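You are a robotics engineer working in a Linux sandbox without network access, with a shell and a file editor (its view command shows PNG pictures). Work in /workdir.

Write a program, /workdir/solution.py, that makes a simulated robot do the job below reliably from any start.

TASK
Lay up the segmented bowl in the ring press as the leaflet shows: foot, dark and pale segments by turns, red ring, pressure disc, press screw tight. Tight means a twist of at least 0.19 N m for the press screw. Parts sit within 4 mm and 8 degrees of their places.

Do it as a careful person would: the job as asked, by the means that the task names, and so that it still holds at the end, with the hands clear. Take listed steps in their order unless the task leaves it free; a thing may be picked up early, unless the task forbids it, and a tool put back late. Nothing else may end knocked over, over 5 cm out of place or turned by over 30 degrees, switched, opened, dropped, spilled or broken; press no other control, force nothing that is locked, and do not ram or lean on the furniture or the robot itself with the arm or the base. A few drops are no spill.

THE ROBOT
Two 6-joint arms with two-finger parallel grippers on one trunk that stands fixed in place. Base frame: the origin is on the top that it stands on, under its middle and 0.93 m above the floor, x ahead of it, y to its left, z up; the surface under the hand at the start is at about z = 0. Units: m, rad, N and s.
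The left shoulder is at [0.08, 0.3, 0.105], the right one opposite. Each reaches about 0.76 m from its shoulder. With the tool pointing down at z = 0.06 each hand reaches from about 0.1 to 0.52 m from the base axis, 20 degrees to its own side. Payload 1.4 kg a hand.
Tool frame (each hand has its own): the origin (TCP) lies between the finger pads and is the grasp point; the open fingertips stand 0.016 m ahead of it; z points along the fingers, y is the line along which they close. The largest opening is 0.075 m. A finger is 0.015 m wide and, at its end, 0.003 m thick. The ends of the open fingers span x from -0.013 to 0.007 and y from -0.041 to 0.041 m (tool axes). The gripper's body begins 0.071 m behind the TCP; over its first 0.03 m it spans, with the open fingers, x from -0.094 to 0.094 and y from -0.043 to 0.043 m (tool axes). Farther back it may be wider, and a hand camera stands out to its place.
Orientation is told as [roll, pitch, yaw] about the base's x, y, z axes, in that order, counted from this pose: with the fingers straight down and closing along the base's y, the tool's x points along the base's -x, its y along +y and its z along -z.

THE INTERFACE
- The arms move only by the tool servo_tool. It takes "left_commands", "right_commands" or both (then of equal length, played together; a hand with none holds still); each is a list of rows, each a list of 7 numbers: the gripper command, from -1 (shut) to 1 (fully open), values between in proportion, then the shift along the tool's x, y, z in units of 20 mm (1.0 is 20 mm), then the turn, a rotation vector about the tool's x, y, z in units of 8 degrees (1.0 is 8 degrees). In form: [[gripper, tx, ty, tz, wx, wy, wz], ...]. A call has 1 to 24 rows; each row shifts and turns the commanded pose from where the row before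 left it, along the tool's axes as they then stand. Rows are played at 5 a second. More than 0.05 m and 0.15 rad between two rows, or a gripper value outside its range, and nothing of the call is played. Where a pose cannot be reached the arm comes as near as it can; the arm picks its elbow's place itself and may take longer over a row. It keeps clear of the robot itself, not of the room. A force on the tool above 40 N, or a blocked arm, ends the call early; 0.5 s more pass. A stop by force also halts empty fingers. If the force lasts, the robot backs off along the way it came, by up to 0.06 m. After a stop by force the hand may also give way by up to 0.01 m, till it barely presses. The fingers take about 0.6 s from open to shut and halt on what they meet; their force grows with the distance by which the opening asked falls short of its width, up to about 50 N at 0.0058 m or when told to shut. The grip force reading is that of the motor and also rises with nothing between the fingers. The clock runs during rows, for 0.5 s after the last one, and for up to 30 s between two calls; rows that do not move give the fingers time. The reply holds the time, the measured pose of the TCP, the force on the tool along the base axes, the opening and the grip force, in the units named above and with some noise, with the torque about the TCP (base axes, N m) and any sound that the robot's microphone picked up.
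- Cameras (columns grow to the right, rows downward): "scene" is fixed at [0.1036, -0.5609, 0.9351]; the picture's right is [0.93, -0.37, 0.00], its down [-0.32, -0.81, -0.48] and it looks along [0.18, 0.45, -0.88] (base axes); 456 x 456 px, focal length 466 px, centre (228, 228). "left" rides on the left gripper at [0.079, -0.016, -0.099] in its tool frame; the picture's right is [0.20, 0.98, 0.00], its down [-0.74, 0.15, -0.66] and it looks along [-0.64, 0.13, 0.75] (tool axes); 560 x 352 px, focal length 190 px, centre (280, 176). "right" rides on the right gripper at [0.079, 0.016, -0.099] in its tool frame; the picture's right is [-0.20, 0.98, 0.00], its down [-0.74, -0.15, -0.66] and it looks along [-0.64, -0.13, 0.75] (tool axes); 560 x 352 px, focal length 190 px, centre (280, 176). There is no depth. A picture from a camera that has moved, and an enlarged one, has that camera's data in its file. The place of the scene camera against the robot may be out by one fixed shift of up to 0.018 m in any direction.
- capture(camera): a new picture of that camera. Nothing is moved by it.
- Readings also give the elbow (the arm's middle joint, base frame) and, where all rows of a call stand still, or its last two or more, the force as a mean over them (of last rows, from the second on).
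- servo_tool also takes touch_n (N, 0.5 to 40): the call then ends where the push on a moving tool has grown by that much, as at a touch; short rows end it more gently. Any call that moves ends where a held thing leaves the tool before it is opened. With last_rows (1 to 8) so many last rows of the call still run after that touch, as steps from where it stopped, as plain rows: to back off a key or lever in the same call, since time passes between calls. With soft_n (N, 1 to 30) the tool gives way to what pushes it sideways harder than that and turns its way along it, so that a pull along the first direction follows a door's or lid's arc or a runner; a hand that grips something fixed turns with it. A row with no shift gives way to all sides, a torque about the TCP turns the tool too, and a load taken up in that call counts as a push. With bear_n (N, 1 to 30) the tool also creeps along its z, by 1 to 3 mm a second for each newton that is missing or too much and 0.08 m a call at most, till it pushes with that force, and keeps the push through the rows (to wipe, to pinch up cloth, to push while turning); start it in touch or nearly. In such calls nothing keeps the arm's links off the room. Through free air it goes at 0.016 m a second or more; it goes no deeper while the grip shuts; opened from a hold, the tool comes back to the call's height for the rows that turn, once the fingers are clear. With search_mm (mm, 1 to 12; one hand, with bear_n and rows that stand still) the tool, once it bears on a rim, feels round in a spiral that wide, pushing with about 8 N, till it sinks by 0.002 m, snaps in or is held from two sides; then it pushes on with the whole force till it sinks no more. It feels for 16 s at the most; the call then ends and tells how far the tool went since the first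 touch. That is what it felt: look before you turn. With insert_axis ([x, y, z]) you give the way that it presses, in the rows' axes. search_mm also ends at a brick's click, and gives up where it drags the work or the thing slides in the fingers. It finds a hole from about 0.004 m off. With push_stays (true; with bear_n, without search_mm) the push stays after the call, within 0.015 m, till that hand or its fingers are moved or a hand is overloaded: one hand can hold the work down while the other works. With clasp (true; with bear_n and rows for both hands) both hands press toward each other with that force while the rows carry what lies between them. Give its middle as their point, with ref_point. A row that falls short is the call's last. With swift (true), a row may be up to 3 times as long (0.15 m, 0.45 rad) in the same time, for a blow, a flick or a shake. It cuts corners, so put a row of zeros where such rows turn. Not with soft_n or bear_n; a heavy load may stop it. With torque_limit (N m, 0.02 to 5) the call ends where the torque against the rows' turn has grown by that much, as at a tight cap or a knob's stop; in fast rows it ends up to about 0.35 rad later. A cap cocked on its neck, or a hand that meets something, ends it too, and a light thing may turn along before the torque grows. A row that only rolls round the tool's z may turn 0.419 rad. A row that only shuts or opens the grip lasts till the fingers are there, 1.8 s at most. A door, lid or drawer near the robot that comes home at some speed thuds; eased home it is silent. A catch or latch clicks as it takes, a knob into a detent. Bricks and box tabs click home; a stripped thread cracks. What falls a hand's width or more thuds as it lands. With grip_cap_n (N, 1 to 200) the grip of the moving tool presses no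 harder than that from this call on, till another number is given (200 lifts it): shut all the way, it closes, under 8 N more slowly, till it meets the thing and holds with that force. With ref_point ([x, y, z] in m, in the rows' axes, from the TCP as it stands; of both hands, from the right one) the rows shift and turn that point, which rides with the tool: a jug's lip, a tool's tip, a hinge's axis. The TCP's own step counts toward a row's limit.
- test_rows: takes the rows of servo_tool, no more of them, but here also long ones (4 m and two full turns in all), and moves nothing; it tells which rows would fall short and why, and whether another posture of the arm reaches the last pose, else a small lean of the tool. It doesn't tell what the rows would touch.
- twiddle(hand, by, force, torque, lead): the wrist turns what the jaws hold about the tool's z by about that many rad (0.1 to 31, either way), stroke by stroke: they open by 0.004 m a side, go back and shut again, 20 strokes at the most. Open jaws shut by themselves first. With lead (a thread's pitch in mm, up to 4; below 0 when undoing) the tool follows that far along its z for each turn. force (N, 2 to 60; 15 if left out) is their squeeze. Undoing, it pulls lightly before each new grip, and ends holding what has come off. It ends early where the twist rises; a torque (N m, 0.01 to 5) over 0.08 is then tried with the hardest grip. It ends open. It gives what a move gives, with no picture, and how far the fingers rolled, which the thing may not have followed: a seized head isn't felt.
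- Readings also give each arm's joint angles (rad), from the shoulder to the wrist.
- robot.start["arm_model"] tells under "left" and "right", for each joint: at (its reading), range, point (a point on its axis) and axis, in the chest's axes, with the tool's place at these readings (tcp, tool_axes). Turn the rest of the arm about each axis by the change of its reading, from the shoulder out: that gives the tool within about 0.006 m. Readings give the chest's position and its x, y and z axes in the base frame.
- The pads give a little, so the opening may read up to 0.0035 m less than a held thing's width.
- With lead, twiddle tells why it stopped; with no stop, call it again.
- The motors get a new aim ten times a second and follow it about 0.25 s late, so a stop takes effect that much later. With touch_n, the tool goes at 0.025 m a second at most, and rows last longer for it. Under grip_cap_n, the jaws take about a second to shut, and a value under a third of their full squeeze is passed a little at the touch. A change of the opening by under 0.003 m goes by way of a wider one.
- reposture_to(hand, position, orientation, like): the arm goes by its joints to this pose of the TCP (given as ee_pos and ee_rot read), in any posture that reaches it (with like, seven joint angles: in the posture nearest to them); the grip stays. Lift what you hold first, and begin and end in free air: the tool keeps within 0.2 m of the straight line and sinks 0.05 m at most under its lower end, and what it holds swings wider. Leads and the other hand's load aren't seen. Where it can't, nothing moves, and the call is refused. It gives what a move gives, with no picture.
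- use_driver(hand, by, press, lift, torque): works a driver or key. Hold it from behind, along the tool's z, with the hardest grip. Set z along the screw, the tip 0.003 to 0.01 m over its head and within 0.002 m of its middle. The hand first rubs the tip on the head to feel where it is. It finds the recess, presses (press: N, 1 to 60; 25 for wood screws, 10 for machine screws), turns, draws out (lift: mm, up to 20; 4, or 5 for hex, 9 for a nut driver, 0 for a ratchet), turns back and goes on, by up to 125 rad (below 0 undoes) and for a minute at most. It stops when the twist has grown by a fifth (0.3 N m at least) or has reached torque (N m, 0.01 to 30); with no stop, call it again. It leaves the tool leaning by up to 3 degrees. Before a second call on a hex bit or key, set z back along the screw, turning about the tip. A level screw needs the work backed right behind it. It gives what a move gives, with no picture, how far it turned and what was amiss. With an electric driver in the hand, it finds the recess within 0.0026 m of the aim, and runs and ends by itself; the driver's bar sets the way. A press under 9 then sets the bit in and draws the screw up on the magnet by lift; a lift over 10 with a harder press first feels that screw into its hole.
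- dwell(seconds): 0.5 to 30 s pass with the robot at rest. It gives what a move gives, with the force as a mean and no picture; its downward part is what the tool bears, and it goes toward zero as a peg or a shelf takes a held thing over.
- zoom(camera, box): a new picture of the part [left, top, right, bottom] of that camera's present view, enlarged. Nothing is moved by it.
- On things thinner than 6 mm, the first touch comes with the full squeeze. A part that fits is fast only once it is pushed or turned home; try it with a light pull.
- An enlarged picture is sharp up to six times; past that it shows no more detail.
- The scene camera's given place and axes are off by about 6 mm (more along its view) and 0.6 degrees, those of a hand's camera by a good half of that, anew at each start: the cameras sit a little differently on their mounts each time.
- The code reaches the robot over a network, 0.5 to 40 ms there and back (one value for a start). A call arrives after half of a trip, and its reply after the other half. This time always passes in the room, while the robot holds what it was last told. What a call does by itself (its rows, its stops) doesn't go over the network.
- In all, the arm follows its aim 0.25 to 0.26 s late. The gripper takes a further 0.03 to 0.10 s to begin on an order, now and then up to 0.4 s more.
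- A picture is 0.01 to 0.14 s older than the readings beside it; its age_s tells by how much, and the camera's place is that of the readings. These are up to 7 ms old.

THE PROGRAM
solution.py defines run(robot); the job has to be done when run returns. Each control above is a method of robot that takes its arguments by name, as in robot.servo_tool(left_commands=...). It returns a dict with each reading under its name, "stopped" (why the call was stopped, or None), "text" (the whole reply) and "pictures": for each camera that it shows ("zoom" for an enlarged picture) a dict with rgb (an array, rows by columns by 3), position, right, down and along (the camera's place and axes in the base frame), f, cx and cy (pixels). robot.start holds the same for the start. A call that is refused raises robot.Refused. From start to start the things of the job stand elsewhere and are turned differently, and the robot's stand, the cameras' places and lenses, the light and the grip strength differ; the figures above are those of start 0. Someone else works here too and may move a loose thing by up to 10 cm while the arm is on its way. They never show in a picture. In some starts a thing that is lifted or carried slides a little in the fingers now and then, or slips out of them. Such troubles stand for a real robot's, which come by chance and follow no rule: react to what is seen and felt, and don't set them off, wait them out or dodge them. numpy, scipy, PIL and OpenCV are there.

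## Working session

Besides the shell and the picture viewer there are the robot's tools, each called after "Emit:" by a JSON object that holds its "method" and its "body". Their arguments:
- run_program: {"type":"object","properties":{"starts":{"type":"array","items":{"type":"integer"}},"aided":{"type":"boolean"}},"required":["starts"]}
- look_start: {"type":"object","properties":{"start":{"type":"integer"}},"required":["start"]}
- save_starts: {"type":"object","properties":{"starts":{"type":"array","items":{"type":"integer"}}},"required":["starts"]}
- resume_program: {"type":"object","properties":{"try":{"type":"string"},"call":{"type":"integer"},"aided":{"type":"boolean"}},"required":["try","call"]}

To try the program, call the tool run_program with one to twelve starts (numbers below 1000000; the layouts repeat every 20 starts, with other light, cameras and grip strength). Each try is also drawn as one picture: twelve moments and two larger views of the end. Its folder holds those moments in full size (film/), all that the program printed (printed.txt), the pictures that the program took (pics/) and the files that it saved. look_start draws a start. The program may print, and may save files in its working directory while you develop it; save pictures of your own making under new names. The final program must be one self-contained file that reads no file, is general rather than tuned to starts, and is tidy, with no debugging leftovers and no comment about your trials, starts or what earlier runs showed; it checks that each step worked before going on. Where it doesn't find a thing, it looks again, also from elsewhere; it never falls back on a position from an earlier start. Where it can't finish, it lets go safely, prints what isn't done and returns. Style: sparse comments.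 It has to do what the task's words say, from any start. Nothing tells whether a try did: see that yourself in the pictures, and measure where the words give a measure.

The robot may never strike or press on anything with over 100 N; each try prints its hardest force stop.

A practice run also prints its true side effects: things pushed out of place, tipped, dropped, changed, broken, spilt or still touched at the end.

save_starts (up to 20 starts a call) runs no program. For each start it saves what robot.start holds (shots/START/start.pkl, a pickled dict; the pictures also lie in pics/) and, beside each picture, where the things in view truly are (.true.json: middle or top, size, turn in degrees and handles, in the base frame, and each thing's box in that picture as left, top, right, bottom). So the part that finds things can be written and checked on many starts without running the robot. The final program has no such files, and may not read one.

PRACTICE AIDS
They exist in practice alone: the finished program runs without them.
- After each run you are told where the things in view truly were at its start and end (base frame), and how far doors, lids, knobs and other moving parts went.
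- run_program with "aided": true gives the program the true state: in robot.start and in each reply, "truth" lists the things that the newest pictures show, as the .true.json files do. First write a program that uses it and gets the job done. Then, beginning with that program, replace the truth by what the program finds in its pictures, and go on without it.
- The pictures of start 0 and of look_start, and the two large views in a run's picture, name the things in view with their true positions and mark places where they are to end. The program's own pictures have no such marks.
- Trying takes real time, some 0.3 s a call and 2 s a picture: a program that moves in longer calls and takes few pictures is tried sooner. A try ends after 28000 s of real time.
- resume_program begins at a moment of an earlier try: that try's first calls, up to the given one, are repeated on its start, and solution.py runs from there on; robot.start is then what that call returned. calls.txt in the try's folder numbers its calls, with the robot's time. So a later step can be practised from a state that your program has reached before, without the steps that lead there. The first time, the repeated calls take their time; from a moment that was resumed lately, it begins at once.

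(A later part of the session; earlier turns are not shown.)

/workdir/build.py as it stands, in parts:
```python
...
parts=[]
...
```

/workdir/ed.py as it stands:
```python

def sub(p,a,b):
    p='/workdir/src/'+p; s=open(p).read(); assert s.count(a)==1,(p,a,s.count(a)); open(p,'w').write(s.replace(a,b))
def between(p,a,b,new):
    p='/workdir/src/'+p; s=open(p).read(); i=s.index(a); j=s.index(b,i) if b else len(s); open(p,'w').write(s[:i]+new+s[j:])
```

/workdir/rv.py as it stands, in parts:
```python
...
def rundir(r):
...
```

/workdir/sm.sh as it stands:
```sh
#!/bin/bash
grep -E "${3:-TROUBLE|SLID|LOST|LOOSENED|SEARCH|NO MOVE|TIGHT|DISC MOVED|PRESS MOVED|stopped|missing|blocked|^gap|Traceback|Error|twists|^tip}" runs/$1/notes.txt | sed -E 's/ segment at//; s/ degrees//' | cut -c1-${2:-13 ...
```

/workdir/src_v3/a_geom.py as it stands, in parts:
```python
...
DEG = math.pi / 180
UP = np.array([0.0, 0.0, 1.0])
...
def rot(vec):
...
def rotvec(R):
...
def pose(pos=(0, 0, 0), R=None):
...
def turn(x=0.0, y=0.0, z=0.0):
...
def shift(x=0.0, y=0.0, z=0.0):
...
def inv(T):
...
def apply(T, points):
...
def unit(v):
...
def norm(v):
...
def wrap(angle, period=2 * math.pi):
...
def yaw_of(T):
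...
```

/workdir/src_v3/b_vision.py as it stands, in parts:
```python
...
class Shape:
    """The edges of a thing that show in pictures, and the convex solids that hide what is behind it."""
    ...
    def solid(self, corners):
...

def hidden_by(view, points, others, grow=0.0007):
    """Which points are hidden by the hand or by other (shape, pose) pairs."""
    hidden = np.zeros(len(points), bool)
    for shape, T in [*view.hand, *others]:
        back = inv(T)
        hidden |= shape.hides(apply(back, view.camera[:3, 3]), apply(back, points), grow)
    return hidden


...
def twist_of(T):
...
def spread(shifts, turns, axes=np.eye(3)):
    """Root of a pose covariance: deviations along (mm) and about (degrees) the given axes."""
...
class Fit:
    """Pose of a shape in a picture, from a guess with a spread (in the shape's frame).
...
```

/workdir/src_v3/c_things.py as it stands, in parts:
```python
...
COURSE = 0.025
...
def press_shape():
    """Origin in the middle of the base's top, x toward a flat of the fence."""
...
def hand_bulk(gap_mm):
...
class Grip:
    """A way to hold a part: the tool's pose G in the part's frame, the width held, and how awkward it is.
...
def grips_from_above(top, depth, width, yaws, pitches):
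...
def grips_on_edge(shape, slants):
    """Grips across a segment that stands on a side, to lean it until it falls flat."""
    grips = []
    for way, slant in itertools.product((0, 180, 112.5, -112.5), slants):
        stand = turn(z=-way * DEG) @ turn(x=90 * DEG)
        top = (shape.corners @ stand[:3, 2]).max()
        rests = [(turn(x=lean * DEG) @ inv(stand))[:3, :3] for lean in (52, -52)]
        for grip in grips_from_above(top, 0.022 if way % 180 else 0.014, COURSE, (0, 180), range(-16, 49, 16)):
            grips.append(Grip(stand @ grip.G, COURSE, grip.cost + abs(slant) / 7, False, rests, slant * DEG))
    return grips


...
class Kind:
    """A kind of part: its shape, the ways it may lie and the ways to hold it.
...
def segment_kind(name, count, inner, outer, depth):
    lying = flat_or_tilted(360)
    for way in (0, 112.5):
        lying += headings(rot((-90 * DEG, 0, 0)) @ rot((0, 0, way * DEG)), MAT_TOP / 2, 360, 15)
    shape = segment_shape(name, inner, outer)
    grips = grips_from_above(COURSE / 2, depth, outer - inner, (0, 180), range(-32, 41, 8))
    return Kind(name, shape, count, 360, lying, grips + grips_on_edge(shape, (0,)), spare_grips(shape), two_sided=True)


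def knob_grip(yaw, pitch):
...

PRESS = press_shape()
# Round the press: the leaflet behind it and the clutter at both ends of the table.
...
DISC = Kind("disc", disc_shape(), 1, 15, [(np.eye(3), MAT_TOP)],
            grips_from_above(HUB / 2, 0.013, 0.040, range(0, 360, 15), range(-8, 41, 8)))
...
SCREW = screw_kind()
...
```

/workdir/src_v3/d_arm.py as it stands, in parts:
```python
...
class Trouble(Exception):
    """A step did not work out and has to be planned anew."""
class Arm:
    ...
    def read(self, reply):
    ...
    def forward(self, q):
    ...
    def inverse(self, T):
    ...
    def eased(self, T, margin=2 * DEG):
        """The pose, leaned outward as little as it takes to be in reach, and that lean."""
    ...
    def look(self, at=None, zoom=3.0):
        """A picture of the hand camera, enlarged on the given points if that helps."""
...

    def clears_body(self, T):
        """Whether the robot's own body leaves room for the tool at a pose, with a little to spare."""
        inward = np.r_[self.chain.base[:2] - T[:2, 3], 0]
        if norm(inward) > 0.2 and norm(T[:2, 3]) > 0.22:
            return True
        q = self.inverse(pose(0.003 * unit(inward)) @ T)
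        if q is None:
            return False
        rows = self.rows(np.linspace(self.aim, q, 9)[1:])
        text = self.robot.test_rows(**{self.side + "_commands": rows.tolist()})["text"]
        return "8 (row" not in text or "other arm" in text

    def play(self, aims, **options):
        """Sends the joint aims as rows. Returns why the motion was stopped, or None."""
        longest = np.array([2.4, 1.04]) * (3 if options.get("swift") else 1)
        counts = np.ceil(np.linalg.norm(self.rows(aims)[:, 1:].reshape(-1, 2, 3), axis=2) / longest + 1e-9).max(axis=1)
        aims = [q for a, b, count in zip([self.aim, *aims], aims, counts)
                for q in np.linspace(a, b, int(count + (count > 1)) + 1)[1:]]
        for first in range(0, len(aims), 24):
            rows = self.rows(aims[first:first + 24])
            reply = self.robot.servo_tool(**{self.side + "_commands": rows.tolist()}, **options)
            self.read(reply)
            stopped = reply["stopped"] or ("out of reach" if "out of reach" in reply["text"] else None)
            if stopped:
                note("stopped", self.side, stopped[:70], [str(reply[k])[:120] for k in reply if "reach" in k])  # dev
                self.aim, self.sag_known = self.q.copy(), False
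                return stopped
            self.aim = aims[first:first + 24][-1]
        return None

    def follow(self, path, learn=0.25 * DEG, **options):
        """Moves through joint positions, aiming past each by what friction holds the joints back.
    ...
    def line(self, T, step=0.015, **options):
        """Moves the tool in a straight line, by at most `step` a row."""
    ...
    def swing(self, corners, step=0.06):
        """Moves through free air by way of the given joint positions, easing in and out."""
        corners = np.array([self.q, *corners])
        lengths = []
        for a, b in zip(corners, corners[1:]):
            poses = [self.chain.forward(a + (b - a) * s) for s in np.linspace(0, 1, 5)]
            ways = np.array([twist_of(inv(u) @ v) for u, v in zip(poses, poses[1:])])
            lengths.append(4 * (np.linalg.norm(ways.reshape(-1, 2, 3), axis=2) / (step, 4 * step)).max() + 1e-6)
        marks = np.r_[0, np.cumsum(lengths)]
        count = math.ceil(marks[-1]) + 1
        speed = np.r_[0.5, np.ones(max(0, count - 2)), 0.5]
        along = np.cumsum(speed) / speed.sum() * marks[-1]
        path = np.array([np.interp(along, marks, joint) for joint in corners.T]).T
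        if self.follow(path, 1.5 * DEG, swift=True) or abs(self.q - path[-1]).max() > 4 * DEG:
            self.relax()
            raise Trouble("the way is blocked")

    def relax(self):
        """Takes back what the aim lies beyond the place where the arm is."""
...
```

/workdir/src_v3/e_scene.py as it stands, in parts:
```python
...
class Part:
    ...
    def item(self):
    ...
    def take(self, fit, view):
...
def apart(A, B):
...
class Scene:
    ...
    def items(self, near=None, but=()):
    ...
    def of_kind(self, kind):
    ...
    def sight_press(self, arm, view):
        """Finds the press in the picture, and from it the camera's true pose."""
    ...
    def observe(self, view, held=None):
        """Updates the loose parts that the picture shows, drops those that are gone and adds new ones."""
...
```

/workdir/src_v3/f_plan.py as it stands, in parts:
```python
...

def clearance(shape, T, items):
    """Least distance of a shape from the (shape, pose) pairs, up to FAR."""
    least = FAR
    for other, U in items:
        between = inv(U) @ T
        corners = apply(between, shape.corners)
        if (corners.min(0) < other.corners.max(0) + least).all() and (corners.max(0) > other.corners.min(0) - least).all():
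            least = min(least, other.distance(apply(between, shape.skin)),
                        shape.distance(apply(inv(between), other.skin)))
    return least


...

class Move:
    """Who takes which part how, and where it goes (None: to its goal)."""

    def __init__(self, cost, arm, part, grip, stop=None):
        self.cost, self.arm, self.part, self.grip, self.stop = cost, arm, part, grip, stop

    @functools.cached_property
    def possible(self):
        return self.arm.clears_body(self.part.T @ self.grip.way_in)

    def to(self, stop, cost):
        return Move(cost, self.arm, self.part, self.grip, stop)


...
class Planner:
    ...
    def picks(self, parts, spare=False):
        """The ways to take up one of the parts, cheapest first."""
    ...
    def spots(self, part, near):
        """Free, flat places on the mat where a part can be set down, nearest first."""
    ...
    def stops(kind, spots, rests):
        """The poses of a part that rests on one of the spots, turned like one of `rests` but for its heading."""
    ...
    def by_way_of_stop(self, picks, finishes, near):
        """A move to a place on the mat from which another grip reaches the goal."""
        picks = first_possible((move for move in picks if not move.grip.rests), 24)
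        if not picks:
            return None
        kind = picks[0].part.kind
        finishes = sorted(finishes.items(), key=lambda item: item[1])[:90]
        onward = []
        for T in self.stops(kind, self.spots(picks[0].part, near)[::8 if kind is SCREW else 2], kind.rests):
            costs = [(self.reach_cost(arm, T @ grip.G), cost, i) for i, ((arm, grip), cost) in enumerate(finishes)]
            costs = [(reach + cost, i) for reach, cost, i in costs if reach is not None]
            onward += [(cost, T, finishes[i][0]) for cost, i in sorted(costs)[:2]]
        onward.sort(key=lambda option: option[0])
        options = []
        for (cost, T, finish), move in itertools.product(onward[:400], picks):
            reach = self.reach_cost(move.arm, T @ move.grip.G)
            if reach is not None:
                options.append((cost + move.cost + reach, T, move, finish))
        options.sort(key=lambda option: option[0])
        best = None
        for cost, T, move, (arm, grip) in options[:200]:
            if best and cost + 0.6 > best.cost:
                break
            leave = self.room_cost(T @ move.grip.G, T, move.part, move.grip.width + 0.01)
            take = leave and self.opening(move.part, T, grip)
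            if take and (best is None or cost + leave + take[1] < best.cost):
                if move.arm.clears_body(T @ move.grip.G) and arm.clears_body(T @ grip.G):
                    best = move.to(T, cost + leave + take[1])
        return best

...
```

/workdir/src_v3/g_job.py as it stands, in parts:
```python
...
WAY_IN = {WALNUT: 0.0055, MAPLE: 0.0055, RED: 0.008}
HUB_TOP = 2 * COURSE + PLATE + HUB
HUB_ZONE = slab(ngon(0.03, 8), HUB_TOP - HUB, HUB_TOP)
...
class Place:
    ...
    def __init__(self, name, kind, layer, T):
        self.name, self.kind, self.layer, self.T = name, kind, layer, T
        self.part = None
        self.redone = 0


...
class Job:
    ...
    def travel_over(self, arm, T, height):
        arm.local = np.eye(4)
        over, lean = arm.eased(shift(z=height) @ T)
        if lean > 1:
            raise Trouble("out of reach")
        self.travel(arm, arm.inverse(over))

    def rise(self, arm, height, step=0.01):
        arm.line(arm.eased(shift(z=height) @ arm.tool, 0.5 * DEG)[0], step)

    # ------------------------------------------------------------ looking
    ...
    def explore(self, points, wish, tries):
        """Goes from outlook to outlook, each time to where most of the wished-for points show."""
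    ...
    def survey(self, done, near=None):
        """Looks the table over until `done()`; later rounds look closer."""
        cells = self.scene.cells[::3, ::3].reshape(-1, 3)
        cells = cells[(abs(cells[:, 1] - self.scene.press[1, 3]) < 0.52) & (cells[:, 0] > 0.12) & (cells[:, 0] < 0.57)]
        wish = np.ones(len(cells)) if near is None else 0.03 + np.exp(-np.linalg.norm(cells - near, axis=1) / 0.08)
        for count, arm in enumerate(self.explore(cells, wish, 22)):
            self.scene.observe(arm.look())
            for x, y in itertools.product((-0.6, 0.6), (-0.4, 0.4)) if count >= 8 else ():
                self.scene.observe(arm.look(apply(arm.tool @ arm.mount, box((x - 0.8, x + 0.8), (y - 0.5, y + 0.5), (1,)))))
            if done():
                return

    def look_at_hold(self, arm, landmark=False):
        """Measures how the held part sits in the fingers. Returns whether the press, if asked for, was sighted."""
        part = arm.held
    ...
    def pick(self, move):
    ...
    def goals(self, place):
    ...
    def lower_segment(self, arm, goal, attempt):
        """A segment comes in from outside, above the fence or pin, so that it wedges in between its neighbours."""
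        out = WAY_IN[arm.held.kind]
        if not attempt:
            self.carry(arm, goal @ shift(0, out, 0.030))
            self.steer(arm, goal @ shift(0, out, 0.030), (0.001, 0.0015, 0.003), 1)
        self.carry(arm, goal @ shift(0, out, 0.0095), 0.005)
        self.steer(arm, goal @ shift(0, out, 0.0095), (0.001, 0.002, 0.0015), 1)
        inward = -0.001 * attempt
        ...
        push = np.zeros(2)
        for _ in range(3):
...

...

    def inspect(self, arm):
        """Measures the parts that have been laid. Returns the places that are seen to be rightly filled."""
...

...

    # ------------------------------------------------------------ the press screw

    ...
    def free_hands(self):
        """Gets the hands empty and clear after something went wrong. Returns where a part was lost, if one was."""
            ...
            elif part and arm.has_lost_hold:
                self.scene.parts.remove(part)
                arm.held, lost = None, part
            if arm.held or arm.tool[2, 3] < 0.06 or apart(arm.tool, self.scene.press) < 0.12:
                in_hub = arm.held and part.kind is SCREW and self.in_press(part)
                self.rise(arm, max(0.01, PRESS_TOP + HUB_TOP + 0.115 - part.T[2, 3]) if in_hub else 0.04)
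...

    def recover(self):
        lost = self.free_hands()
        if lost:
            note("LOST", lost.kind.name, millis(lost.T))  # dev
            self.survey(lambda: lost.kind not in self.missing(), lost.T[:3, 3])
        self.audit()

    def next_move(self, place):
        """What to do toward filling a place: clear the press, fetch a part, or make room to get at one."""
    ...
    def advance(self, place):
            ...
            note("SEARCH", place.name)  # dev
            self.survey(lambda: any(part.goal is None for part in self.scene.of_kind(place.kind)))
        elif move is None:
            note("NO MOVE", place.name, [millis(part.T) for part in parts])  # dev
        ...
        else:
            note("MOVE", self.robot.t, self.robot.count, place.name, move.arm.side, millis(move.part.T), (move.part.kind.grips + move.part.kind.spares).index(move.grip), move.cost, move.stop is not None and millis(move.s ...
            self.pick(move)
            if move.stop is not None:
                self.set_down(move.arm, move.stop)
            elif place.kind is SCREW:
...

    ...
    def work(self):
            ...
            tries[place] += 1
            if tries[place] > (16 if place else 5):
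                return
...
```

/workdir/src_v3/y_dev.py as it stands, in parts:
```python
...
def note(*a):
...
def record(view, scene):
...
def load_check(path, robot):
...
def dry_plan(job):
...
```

```bash
cd /workdir && for s in 1 8 15; do echo == $s; p=$(grep -m1 LOOSENED runs/022_start$s/notes.txt | sed 's/LOOSENED //'); grep -E "laid.*$p|LOOSENED|^MOVE.*(red|disc)|gone|TROUBLE" runs/022_start$s/notes.txt | sed -E 's/ segment at//; s/ degrees//' | grep -B12 -A8 LOOSENED | cut -c1-130; done
```

```text
== 1
MOVE 350 408 red 292.5 right [265.3 -155.2 22.5 -1.3 -0.7 -59.8] 15 1.06 False
gone 411 screw [121.4 -180.4 37.9 -26.9 81.8 55.3]
   laid 439 red 202.5 0.643 60 (4.82 -1.79 -1.94) 0.926
MOVE 378 447 red 337.5 right [365.0 -276.4 23.7 0.2 -1.9 1.5] 5 2.28 [293.3 -184.3 24.2 0.0 0.0 120.0]
MOVE 397 465 red 337.5 right [294.1 -182.9 23.8 -0.8 0.5 119.7] 16 1.48 False
   laid 496 red 202.5 0.793 67 (3.59 -1.28 -0.00963) 0.997
MOVE 425 495 red 22.5 left [364.2 -147.8 23.1 -0.3 -0.2 0.4] 8 5.03 False
TROUBLE 498 the way is blocked
   laid 502 red 202.5 0.795 105 (4.02 -1.73 -0.421) 0.876
   laid 505 red 202.5 0.771 122 (3.84 -1.47 -0.486) 0.807
   laid 508 red 202.5 0.697 130 (3.61 -1.89 -0.447) 0.685
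   laid 511 red 202.5 0.686 130 (3.85 -1.56 -0.841) 0.946
LOOSENED red 202.5
MOVE 443 512 red 202.5 left [310.4 -22.7 79.1 -1.8 1.3 112.6] 16 3.54 False
   laid 543 red 202.5 0.835 82 (0.292 -0.833 -1.01) 0.632
MOVE 469 559 red 22.5 right [388.9 -344.4 22.6 -1.2 -1.6 -21.5] 5 2.67 [255.7 86.7 24.2 0.0 0.0 30.0]
MOVE 490 579 red 22.5 left [256.3 85.8 24.1 -0.2 -0.6 30.2] 6 1.48 False
   laid 608 red 202.5 0.755 108 (-0.579 -0.0876 -0.852) 1.14
MOVE 515 608 red 67.5 right [237.6 -362.7 23.8 0.8 -0.5 -45.8] 8 4.32 False
   laid 636 red 202.5 0.736 96 (0.19 -0.538 -0.759) 0.323
MOVE 537 635 red 112.5 right [363.4 -145.2 24.2 0.2 -0.3 0.9] 6 3.52 False
== 8
MOVE 388 475 red 337.5 right [161.8 -219.4 22.6 -2.7 5.3 -160.3] 15 1.16 False
MOVE 409 503 red 22.5 right [202.9 -428.9 11.0 0.7 0.9 10.5] 4 1.82 False
MOVE 440 539 red 67.5 right [294.8 -163.9 24.1 1.0 -0.5 -2.1] 5 1.3 False
   laid 581 red 67.5 0.684 122 (1.86 -2.48 -0.597) 0.67
MOVE 474 581 red 112.5 right [200.7 -161.8 23.4 -1.7 1.0 -2.8] 5 0.886 False
   laid 610 red 67.5 0.766 60 (2.92 -2.81 -0.475) 2.61
MOVE 496 612 red 157.5 right [196.9 -293.2 22.6 -1.2 0.3 -2.5] 4 1.43 False
   laid 639 red 67.5 0.539 37 (1.95 -1.47 -1.37) 2.26
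   laid 641 red 67.5 0.702 81 (3.22 -1.47 -2.07) 1.84
   laid 644 red 67.5 0.674 56 (2.56 -1.21 -2.59) 1.19
   laid 647 red 67.5 0.806 68 (1.75 -0.952 -2.52) 1.38
   laid 650 red 67.5 0.746 75 (1.41 -0.981 -2.62) 1.36
LOOSENED red 67.5
MOVE 525 651 red 67.5 left [325.3 29.5 76.7 -1.0 -1.1 -26.2] 5 3.44 False
gone 655 maple [509.0 231.5 21.8 30.4 123.0 -126.4]
   laid 678 red 67.5 0.825 79 (1.8 0.149 -0.766) 0.919
   laid 680 red 67.5 0.776 68 (2.66 0.272 -0.683) 0.607
MOVE 551 680 pressure disc right [428.4 -236.1 35.7 -0.1 -0.2 0.9] 2 0.822 False
== 15
MOVE 586 1155 red 112.5 right [156.7 -322.7 14.2 -0.1 -1.9 66.3] 266 6.41 [253.3 -135.7 24.2 0.0 0.0 60.0]
MOVE 610 1175 red 112.5 right [250.4 -136.6 24.3 -1.4 -0.2 60.3] 6 3.22 False
MOVE 632 1220 red 157.5 right [166.0 -224.3 15.3 -66.4 74.9 -74.5] 27 0.822 [284.3 -206.7 31.3 -13.2 49.2 -142.9]
gone 1236 disc [485.9 -226.2 36.1 -0.0 0.1 -2.3]
MOVE 655 1242 red 157.5 right [279.5 -199.6 24.0 0.3 -2.2 -147.2] 15 1.69 [286.7 -155.7 24.2 0.0 0.0 -60.0]
gone 1256 screw [447.9 58.2 102.8 -7.8 4.8 14.9]
MOVE 674 1261 red 157.5 right [288.3 -156.4 23.7 -0.3 -0.5 -60.2] 5 0.858 False
   laid 1289 red 157.5 0.728 60 (-0.485 -2.08 -0.696) 9.57
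   laid 1291 red 157.5 0.772 63 (-0.944 -1.74 -0.261) 9.52
   laid 1294 red 157.5 0.652 60 (0.729 -1.39 -0.975) 8.41
   laid 1297 red 157.5 0.8 70 (0.405 -1.53 -0.163) 7.93
   laid 1301 red 157.5 0.634 107 (2.43 -1.78 0.044) 6.49
LOOSENED red 157.5
MOVE 713 1302 red 157.5 right [304.1 9.1 79.5 2.9 -2.4 68.1] 5 3.24 False
   laid 1348 red 157.5 0.774 88 (-0.442 -1.43 1.99) 2.26
   laid 1350 red 157.5 0.778 85 (-0.373 -1.33 2.11) 2.34
MOVE 752 1350 pressure disc right [485.5 -227.7 36.0 -0.3 0.1 0.3] 10 1.36 False
   laid 1377 red 157.5 0.799 40 (-1.69 -2.53 2.16) 2.89
   laid 1379 red 157.5 0.834 48 (-1.34 -1.36 2.71) 3.97
```

```bash
cd /workdir && for r in 021_start0 021_start5 022_start1 022_start8 022_start12 022_start15; do echo == $r; grep -E "^stroke" runs/$r/notes.txt | sed -E 's/.*\(([^ ]+) ([^ ]+) ([^ ]+)\).*/\3/' | tr '\n' ' '; echo; grep -E "^stroke" runs/$r/notes.txt | awk '{printf "%.1f ", $3}'; echo; grep -E "^knob" runs/$r/notes.txt | awk '{printf "%s ", $4}'; echo; grep -E "^knob" runs/$r/notes.txt | tail -4; done; grep -E "^(MOVE|seat|steer|   tries|   slide|   laid.*red)" runs/022_start1/notes.txt | sed -n '/MOVE.*red segment at 247/,/MOVE.*red segment at 337/p' | sed -E 's/ segment at//; s/ degrees//' | cut -c1-100
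```

```text
== 021_start0
0.04 0.05 0 0.06 0.08 0.09 -0.01 0.02 0.09 0.07 0.04 0.03 0.02 0.08 0.02 0.09 -0.15 -0.41 
8.0 7.6 7.1 6.8 6.1 5.7 5.2 4.7 4.2 3.6 3.3 2.7 2.6 1.5 1.1 0.5 0.0 0.1 
0.874 0.818 0.754 0.89 0.803 0.862 0.879 0.839 0.913 0.705 0.717 0.829 0.504 0.748 0.882 0.869 0.88 0.858 0.906 0.809 
knob 884 0.46 0.88 [0.1 0.2 96.4 0.2 -0.3 -41.3]
knob 891 0.49 0.858 [-0.4 0.6 96.5 -0.5 -0.6 -83.0]
knob 907 0.472 0.906 [-0.1 0.4 96.5 -0.1 -0.5 -100.8]
knob 914 0.426 0.809 [0.1 0.4 96.5 0.1 -0.2 -105.2]
== 021_start5
0.03 0.04 0.01 0.08 0.01 0.07 0.07 0.02 0.07 0.04 0.03 -0.03 0 0.04 0.04 0.1 -0.15 -0.47 
8.2 8.1 7.5 7.0 6.4 6.3 5.8 4.9 4.4 4.1 3.7 3.2 2.9 2.3 1.6 1.1 0.7 0.5 
0.797 0.878 0.882 0.944 0.919 0.871 0.724 0.953 0.879 0.784 0.846 0.888 0.862 0.817 0.962 0.85 0.904 0.741 0.733 0.846 
knob 826 0.442 0.904 [0.9 -0.8 97.1 0.6 -0.2 -35.7]
knob 833 0.372 0.741 [-0.5 -0.2 96.9 0.9 -0.6 -139.1]
knob 849 0.384 0.733 [0.5 -1.3 96.9 0.6 0.2 -160.1]
knob 856 0.432 0.846 [1.1 -1.1 96.8 0.8 1.0 -165.5]
== 022_start1
0.02 -0.01 0.07 -0.01 0.08 0.03 0.08 0.07 0.08 0.06 0.05 0.06 0.08 0.08 0.05 0.09 -0.04 
8.0 8.1 7.2 6.8 6.3 5.7 5.2 4.8 4.2 4.4 4.0 2.9 2.3 2.1 1.3 1.3 0.2 
0.843 0.848 0.821 0.88 0.845 0.782 0.871 0.794 0.866 0.81 0.769 0.813 0.837 0.814 0.795 0.76 0.824 0.839 
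knob 1185 0.433 0.795 [2.4 1.6 97.7 0.2 0.8 134.2]
knob 1193 0.42 0.76 [-0.9 -0.6 97.7 0.3 0.7 14.3]
knob 1200 0.493 0.824 [0.4 0.5 96.6 0.6 -0.2 -100.8]
knob 1207 0.499 0.839 [-0.2 0.9 96.5 -0.3 0.5 146.2]
== 022_start8
0.06 0.05 0.04 0.04 0.06 0.08 0.05 0.04 0.09 0.06 0.09 0.06 0 0.06 0.06 0.04 -0.09 
8.2 7.8 7.6 6.8 6.7 6.1 5.3 4.9 4.4 4.0 3.2 2.9 2.3 1.8 1.3 0.7 0.3 
0.838 0.831 0.874 0.821 0.841 0.79 0.741 0.881 0.875 0.848 0.789 0.67 0.852 0.933 0.891 0.881 0.59 0.886 
knob 835 0.517 0.891 [-0.7 -0.3 97.7 -0.7 -0.4 131.2]
knob 841 0.471 0.881 [-0.6 -0.3 97.1 -0.1 -0.7 11.3]
knob 848 0.307 0.59 [-0.4 1.7 96.7 -0.0 -1.1 -106.8]
knob 855 0.509 0.886 [-1.2 0.6 96.8 0.3 -0.6 -153.2]
== 022_start12
0.04 0.05 0.05 -0.03 0.08 0.05 0.08 0.06 0.09 0.02 0.1 0.09 0.07 0.07 0.03 0.01 -0.2 
8.1 8.1 7.2 7.0 6.8 6.3 5.2 5.0 4.1 4.3 3.2 3.3 2.1 1.9 1.0 0.7 0.8 
0.807 0.807 0.782 0.858 0.838 0.825 0.745 0.679 0.667 0.831 0.773 0.721 0.761 0.687 0.803 0.811 0.824 0.816 
knob 847 0.496 0.803 [0.9 0.1 97.4 -0.5 -0.6 73.9]
knob 853 0.521 0.811 [-0.2 0.0 97.1 -0.4 -0.3 -39.5]
knob 862 0.467 0.824 [-0.7 -0.5 97.2 -0.9 -0.6 -104.6]
knob 868 0.492 0.816 [-1.1 0.3 96.7 -0.4 -0.0 152.7]
== 022_start15
0.08 0.06 0.05 0.1 0.06 0.09 0.08 0.11 0.09 0.04 0.07 0.06 0.05 0 0.03 0.02 -0.04 
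8.0 7.6 7.1 6.7 6.1 5.6 5.1 5.0 4.1 3.7 3.0 2.6 2.1 1.6 1.5 0.5 0.1 
0.904 0.858 0.952 0.952 0.911 0.952 0.914 0.766 0.788 0.904 0.806 0.784 0.933 0.92 0.731 0.8 0.896 0.943 
knob 1510 0.421 0.731 [0.6 -1.1 97.9 0.9 1.0 141.4]
knob 1518 0.426 0.8 [0.9 -0.9 96.9 0.1 -0.4 20.9]
knob 1525 0.496 0.896 [0.5 -1.3 96.5 0.2 -0.2 -100.1]
knob 1532 0.583 0.943 [0.9 0.1 96.4 0.5 -0.8 -148.5]
MOVE 308 355 red 247.5 right [276.1 -223.1 23.4 -1.4 0.5 175.8] 15 0.906 False
steer [-1.7 1.5 -1.2 -0.1 -0.1 -0.1]
   tries 1 [0.8 -0.4 -1.1 -0.0 -0.1 0.0]
steer [0.2 0.3 0.2 -0.0 0.1 -0.1]
   tries 0 [0.2 0.3 0.2 -0.0 0.1 -0.1]
steer [0.4 0.2 -0.5 0.2 1.8 0.1]
   tries 3 [0.9 0.4 -0.2 0.2 -0.2 -0.1]
seat [1.2 -0.0 -1.0 -0.1 -0.4 0.2] (0 -0.2 0.8)
   laid 383 red 202.5 0.745 135 (3.49 -1.58 -0.861) 0.665
   laid 383 red 247.5 0.864 94 (2.06 -0.181 -0.614) 0.205
MOVE 329 390 red 292.5 right [365.0 -211.7 24.2 -0.1 -0.4 0.4] 5 1.87 [266.7 -155.7 24.2 0.0 0.0 -60
MOVE 350 408 red 292.5 right [265.3 -155.2 22.5 -1.3 -0.7 -59.8] 15 1.06 False
steer [-1.3 0.3 -0.9 0.2 -0.4 -0.2]
   tries 1 [-0.0 -1.1 0.2 -0.2 -0.1 -0.1]
steer [-0.0 0.9 1.4 0.0 0.1 -0.2]
   tries 0 [-0.0 0.9 1.4 0.0 0.1 -0.2]
steer [0.0 2.9 1.0 0.0 0.7 -0.2]
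   tries 1 [0.2 0.0 -0.1 -0.0 -0.0 -0.1]
seat [-0.2 0.3 0.3 -0.1 1.2 0.1] (1.3 0.4 1.7)
   laid 439 red 202.5 0.643 60 (4.82 -1.79 -1.94) 0.926
   laid 439 red 247.5 0.751 126 (2.44 -0.316 -0.86) 0.647
   laid 439 red 292.5 0.888 95 (-0.424 0.306 -0.539) 0.29
MOVE 378 447 red 337.5 right [365.0 -276.4 23.7 0.2 -1.9 1.5] 5 2.28 [293.3 -184.3 24.2 0.0 0.0 120.
```

```bash
cd /workdir && cat > e1.py <<'E'
from ed import *
# clearance and lowest move next to the shapes
s=open('/workdir/src/f_plan.py').read()
i=s.index('def clearance'); j=s.index('class Move')
blk=s[i:j]
open('/workdir/src/f_plan.py','w').write(s[:i]+s[j:])
sub('b_vision.py','def hidden_by(',blk+'def hidden_by(')
sub('c_things.py','for way in (0, 112.5):','for way in (0, 180, 112.5):')
between('c_things.py','    grips = []\n    for yaw, pitch in itertools.product(range(0, 360, 15), (32','PRESS = press_shape()','''    grips, spares = [], []
    for yaw, pitch in itertools.product(range(0, 360, 15), (32, 40, 48, 56, 70, 85)):
        askew = abs(wrap(yaw, 60)) / 30
        G, width, cost = knob_grip(yaw * DEG, pitch * DEG), 0.045 + 0.004 * askew, ((pitch - 38) / 16) ** 2 + askew
        grips.append(Grip(G, width, cost, pitch < 60))
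        spares.append(Grip(knob_grip(yaw * DEG, -pitch * DEG), width, 0.5 + askew, False))
    for grip in grips_from_above(0.005, 0.012, 0.0095, (0, 180), range(-48, 49, 12)):
        G = shift(z=-0.048) @ turn(y=90 * DEG) @ grip.G
        if clearance(hand_bulk(24), G, [(Shape().solid(shape.hulls[0]), np.eye(4))]) > 0.004:
            spares += [Grip(turn(z=yaw * DEG) @ G, grip.width, grip.cost / 3 + 1, False) for yaw in range(0, 360, 15)]
    kind = Kind("screw", shape, 1, 15, lying, grips, spares)
    kind.rests, kind.lift, kind.rise = rests[1::2], 0.065, 0.1
    return kind


''')
between('d_arm.py','    def clears_body','    def play','''    def over(self, T, height):
        """The pose lifted by `height` and eased into reach; near the shoulder, which overhangs, it also moves out."""
        out = np.r_[T[:2, 3] - self.chain.base[:2], 0]
        aside = 1.2 * np.clip(height - 0.02, 0, 0.025) * (norm(out) < 0.16)
        return self.eased(pose(UP * height + unit(out) * aside) @ T, 1.5 * DEG)

    def clears_body(self, T):
        """Whether the robot's own body leaves room, with a little to spare, to bring the tool down to a pose."""
        inward = np.r_[self.chain.base[:2] - T[:2, 3], 0]
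        if norm(inward) > 0.22 and norm(T[:2, 3]) > 0.22:
            return True
        way = [self.inverse(self.over(pose(0.004 * unit(inward)) @ T, height)[0]) for height in (0.045, 0.02, 0)]
        if any(q is None for q in way):
            return False
        rows = self.rows([*np.linspace(self.aim, way[0], 8)[1:], *way[1:]])
        text = self.robot.test_rows(**{self.side + "_commands": rows.tolist()})["text"]
        return "other arm" in text or not any(row in text.split("(")[0] for row in "789")

''')
sub('d_arm.py','''        if self.follow(path, 1.5 * DEG, swift=True) or abs(self.q - path[-1]).max() > 4 * DEG:
            self.relax()
            raise Trouble("the way is blocked")
''','''        stopped = self.follow(path, 1.5 * DEG, swift=True)
        miss = twist_of(inv(self.forward(path[-1])) @ self.tool)
        if stopped or norm(miss[:3]) > 0.025 or norm(miss[3:]) > 7 * DEG:
            self.relax()
            raise Trouble("the part has slipped out" if stopped and "left the tool" in stopped else "the way is blocked")
''')
sub('g_job.py','over, lean = arm.eased(shift(z=height) @ T)\n','over, lean = arm.over(T, height)\n')
sub('g_job.py','''        arm.line(arm.eased(shift(z=height) @ arm.tool, 0.5 * DEG)[0], step)
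''','''        start = arm.tool
        if norm(start[:2, 3] - arm.chain.base[:2]) < 0.16 and height > 0.02:
            arm.line(arm.over(start, 0.02)[0], step)
        arm.line(arm.over(start, height)[0], step)
''')
sub('g_job.py','''        out = WAY_IN[arm.held.kind]
''','''        out, goal = WAY_IN[arm.held.kind], goal @ shift(-LEEWAY)
''')
sub('g_job.py','''HUB_TOP = 2 * COURSE''','''# A segment is laid this far ahead of its place, since the next ones tend to nudge it back.
LEEWAY = 0.0007
HUB_TOP = 2 * COURSE''')
sub('g_job.py','''        self.part = None
        self.redone = 0''','''        self.part = self.doubted = None
        self.redone = 0''')
between('g_job.py','    def inspect(','    # ------------------------------------------------------------ the press screw','''    def measure(self, view, place):
        """How far the part in a place is off (shift and turn), or None if the picture does not show that."""
        part, others = place.part, self.scene.items(but=[place.part])
        goal = min(self.goals(place), key=lambda T: norm(rotvec(inv(T) @ part.T)))
        level = pose((*part.T[:2, 3], goal[2, 3]), rot(UP * yaw_of(part.T)))
        fit = Fit(view, part.kind.shape, level, spread((1.5, 1.5, 0.3), (0.4, 0.4, 2)), others, reaches=(7, 4, 3))
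        if fit.count > 24 and fit.score < 0.7:
            free = Fit(view, part.kind.shape, part.T, spread(2, 3), others, reaches=(9, 4, 3))
            if free.score > max(fit.score + 0.15, 0.55) and free.T[2, 3] > goal[2, 3]:
                fit = free
        if fit.count <= 24 or fit.cover <= 0.6:
            return None
        part.take(fit, view)
        miss = twist_of(inv(goal) @ part.T)
        if part.kind is DISC:
            miss[5] = 0
        note("   laid", view.number, place.name, fit.score, fit.count, miss[:3] * 1000, miss[3:] / DEG)  # dev
        return miss

    def inspect(self, arm):
        """Measures the parts that have been laid. Returns how far they are off, by place."""
        view = arm.look(apply(self.scene.press, PRESS.corners))
        misses = {}
        if self.scene.sight_press(arm, view):
            filled = [place for place in self.places if place.part and place.kind is not SCREW]
            misses = {place: self.measure(view, place) for place in filled if place.layer >= filled[-1].layer - 1}
        record(view, self.scene)  # dev
        return {place: miss for place, miss in misses.items() if miss is not None}

    def audit(self):
        """Looks the top layer over from several sides. Parts that are not in their places count as loose again."""
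        filled = [place for place in self.places if place.part]
        misses = {place: [] for place in filled if place.layer == filled[-1].layer < 4}

        def share(place):
            """The part's error as a share of what is allowed."""
            miss = np.mean(misses[place], axis=0) if misses[place] else np.ones(6)
            return max(norm(miss[:3]) / 0.004, norm(miss[3:]) / (8 * DEG))

        points = np.array([place.part.T[:3, 3] for place in misses])
        for arm in self.explore(points, np.ones(len(points)), 5) if misses else ():
            for place, miss in self.inspect(arm).items():
                misses.get(place, []).append(miss)
            self.scene.observe(arm.look())
            if all(share(place) < min(0.75, 0.45 + 0.1 * len(misses[place])) for place in misses):
                return
        for place in misses:
            if share(place) > 0.75 + 0.07 * place.redone:
                note("LOOSENED", place.name, share(place))  # dev
                place.doubted, place.part = place.part, None
                place.doubted.goal, place.doubted.score = None, 0.0
                place.redone += 1

''')
sub('g_job.py','''                self.scene.parts.remove(part)
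                arm.held, lost = None, part
''','''                self.scene.parts.remove(part)
                arm.held, lost = None, part
                arm.grip(arm.width + 0.006)
''')
sub('g_job.py','''        lost = self.free_hands()
        if lost:''','''        at_press = any(apart(arm.tool, self.scene.press) < 0.2 for arm in self.arms)
        lost = self.free_hands()
        if lost:''')
sub('g_job.py','''lost.T[:3, 3])
        self.audit()
''','''lost.T[:3, 3])
        if lost or at_press:
            self.audit()
''')
sub('g_job.py','''            self.survey(lambda: any(part.goal is None for part in self.scene.of_kind(place.kind)))
''','''            found = self.survey(lambda: any(part.goal is None for part in self.scene.of_kind(place.kind)))
            if not found and place.doubted:
                # It is nowhere else, so it still lies in its place.
                place.part, place.doubted.goal = place.doubted, place
                self.scene.parts.append(place.part)
''')
sub('g_job.py','''            if done():
                return

    def look_at_hold''','''            if done():
                return True
        return False

    def look_at_hold''')
sub('g_job.py','''            self.pick(move)
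            if move.stop''','''            self.pick(move)
            place.doubted = None
            if move.stop''')
sub('g_job.py','(16 if place else 5)','(40 if place else 10)')
E
python e1.py && python build.py && cat > t38.py <<'E'
from rv import *
class R:
    def test_rows(s,**k): return {'text':''}
import builtins
print(len(SCREW.grips),len(SCREW.spares))
_NOTES=sys.stdout
import dv; dv._NOTES=sys.stdout
for r in sys.argv[1:]:
    run=rundir(r); job=load_check(sorted(glob.glob(run+'/check*.pkl'))[-1],R())
    for p in job.scene.parts: p.failures=0; p.bad_grips=set()
    job.places=job.places[-1:]
    dv.dry_plan(job)
E
python t38.py 022_start3 022_start6
```

```text
2243 lines
144 456
PLAN press screw left [516.2 45.0 33.1 54.2 58.5 -24.9] 514 2.47 [423.5 116.4 35.3 39.5 68.4 -0.0] 4.8
PLAN press screw left [423.5 116.4 35.3 39.5 68.4 -0.0] 514 1.75 [423.5 156.4 35.3 39.5 68.4 -0.0] 4.86
PLAN press screw left [423.5 156.4 35.3 39.5 68.4 -0.0] 514 1.72 [412.8 190.0 35.3 20.6 77.1 25.1] 4.43
PLAN press screw left [412.8 190.0 35.3 20.6 77.1 25.1] 514 1.69 [392.8 190.0 35.3 20.6 77.1 25.1] 4.21
PLAN press screw right [455.4 -37.0 32.5 98.0 -29.7 -120.0] 417 3.11 [316.5 -16.4 35.3 99.2 -57.2 -138.9] 3.94
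PLAN press screw right [316.5 -16.4 35.3 99.2 -57.2 -138.9] 133 2.85 False 0.629
```

```bash
cd /workdir && cat > e1.py <<'E'
from ed import *
sub('f_plan.py','''        kind = picks[0].part.kind
        finishes = sorted(finishes.items(), key=lambda item: item[1])[:90]
        onward = []
        for T in self.stops(kind, self.spots(picks[0].part, near)[::8 if kind is SCREW else 2], kind.rests):
''','''        part = picks[0].part
        rest = max(part.kind.rests, key=lambda R: R[2] @ part.T[2, :3])
        finishes = sorted((((arm, grip), cost) for (arm, grip), cost in finishes.items()
                           if abs(rest[2] @ grip.G[:3, 1]) < 0.2 and rest[2] @ grip.G[:3, 2] < 0), key=lambda item: item[1])[:90]
        onward = []
        for T in self.stops(part.kind, self.spots(part, near)[::2], [rest]):
''')
E
python e1.py && python build.py && python t38.py 022_start3 022_start6
```

```text
2245 lines
144 456
PLAN press screw left [516.2 45.0 33.1 54.2 58.5 -24.9] 514 5.9 [323.6 203.5 35.3 -22.4 83.5 74.1] 4.35
PLAN press screw left [323.6 203.5 35.3 -22.4 83.5 74.1] 133 3.72 False 0.775
PLAN press screw right [455.4 -37.0 32.5 98.0 -29.7 -120.0] 442 5.52 [256.5 -423.6 35.3 92.8 0.0 -97.5] 2.46
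PLAN press screw right [256.5 -423.6 35.3 92.8 0.0 -97.5] 133 2.67 False 0.571
```

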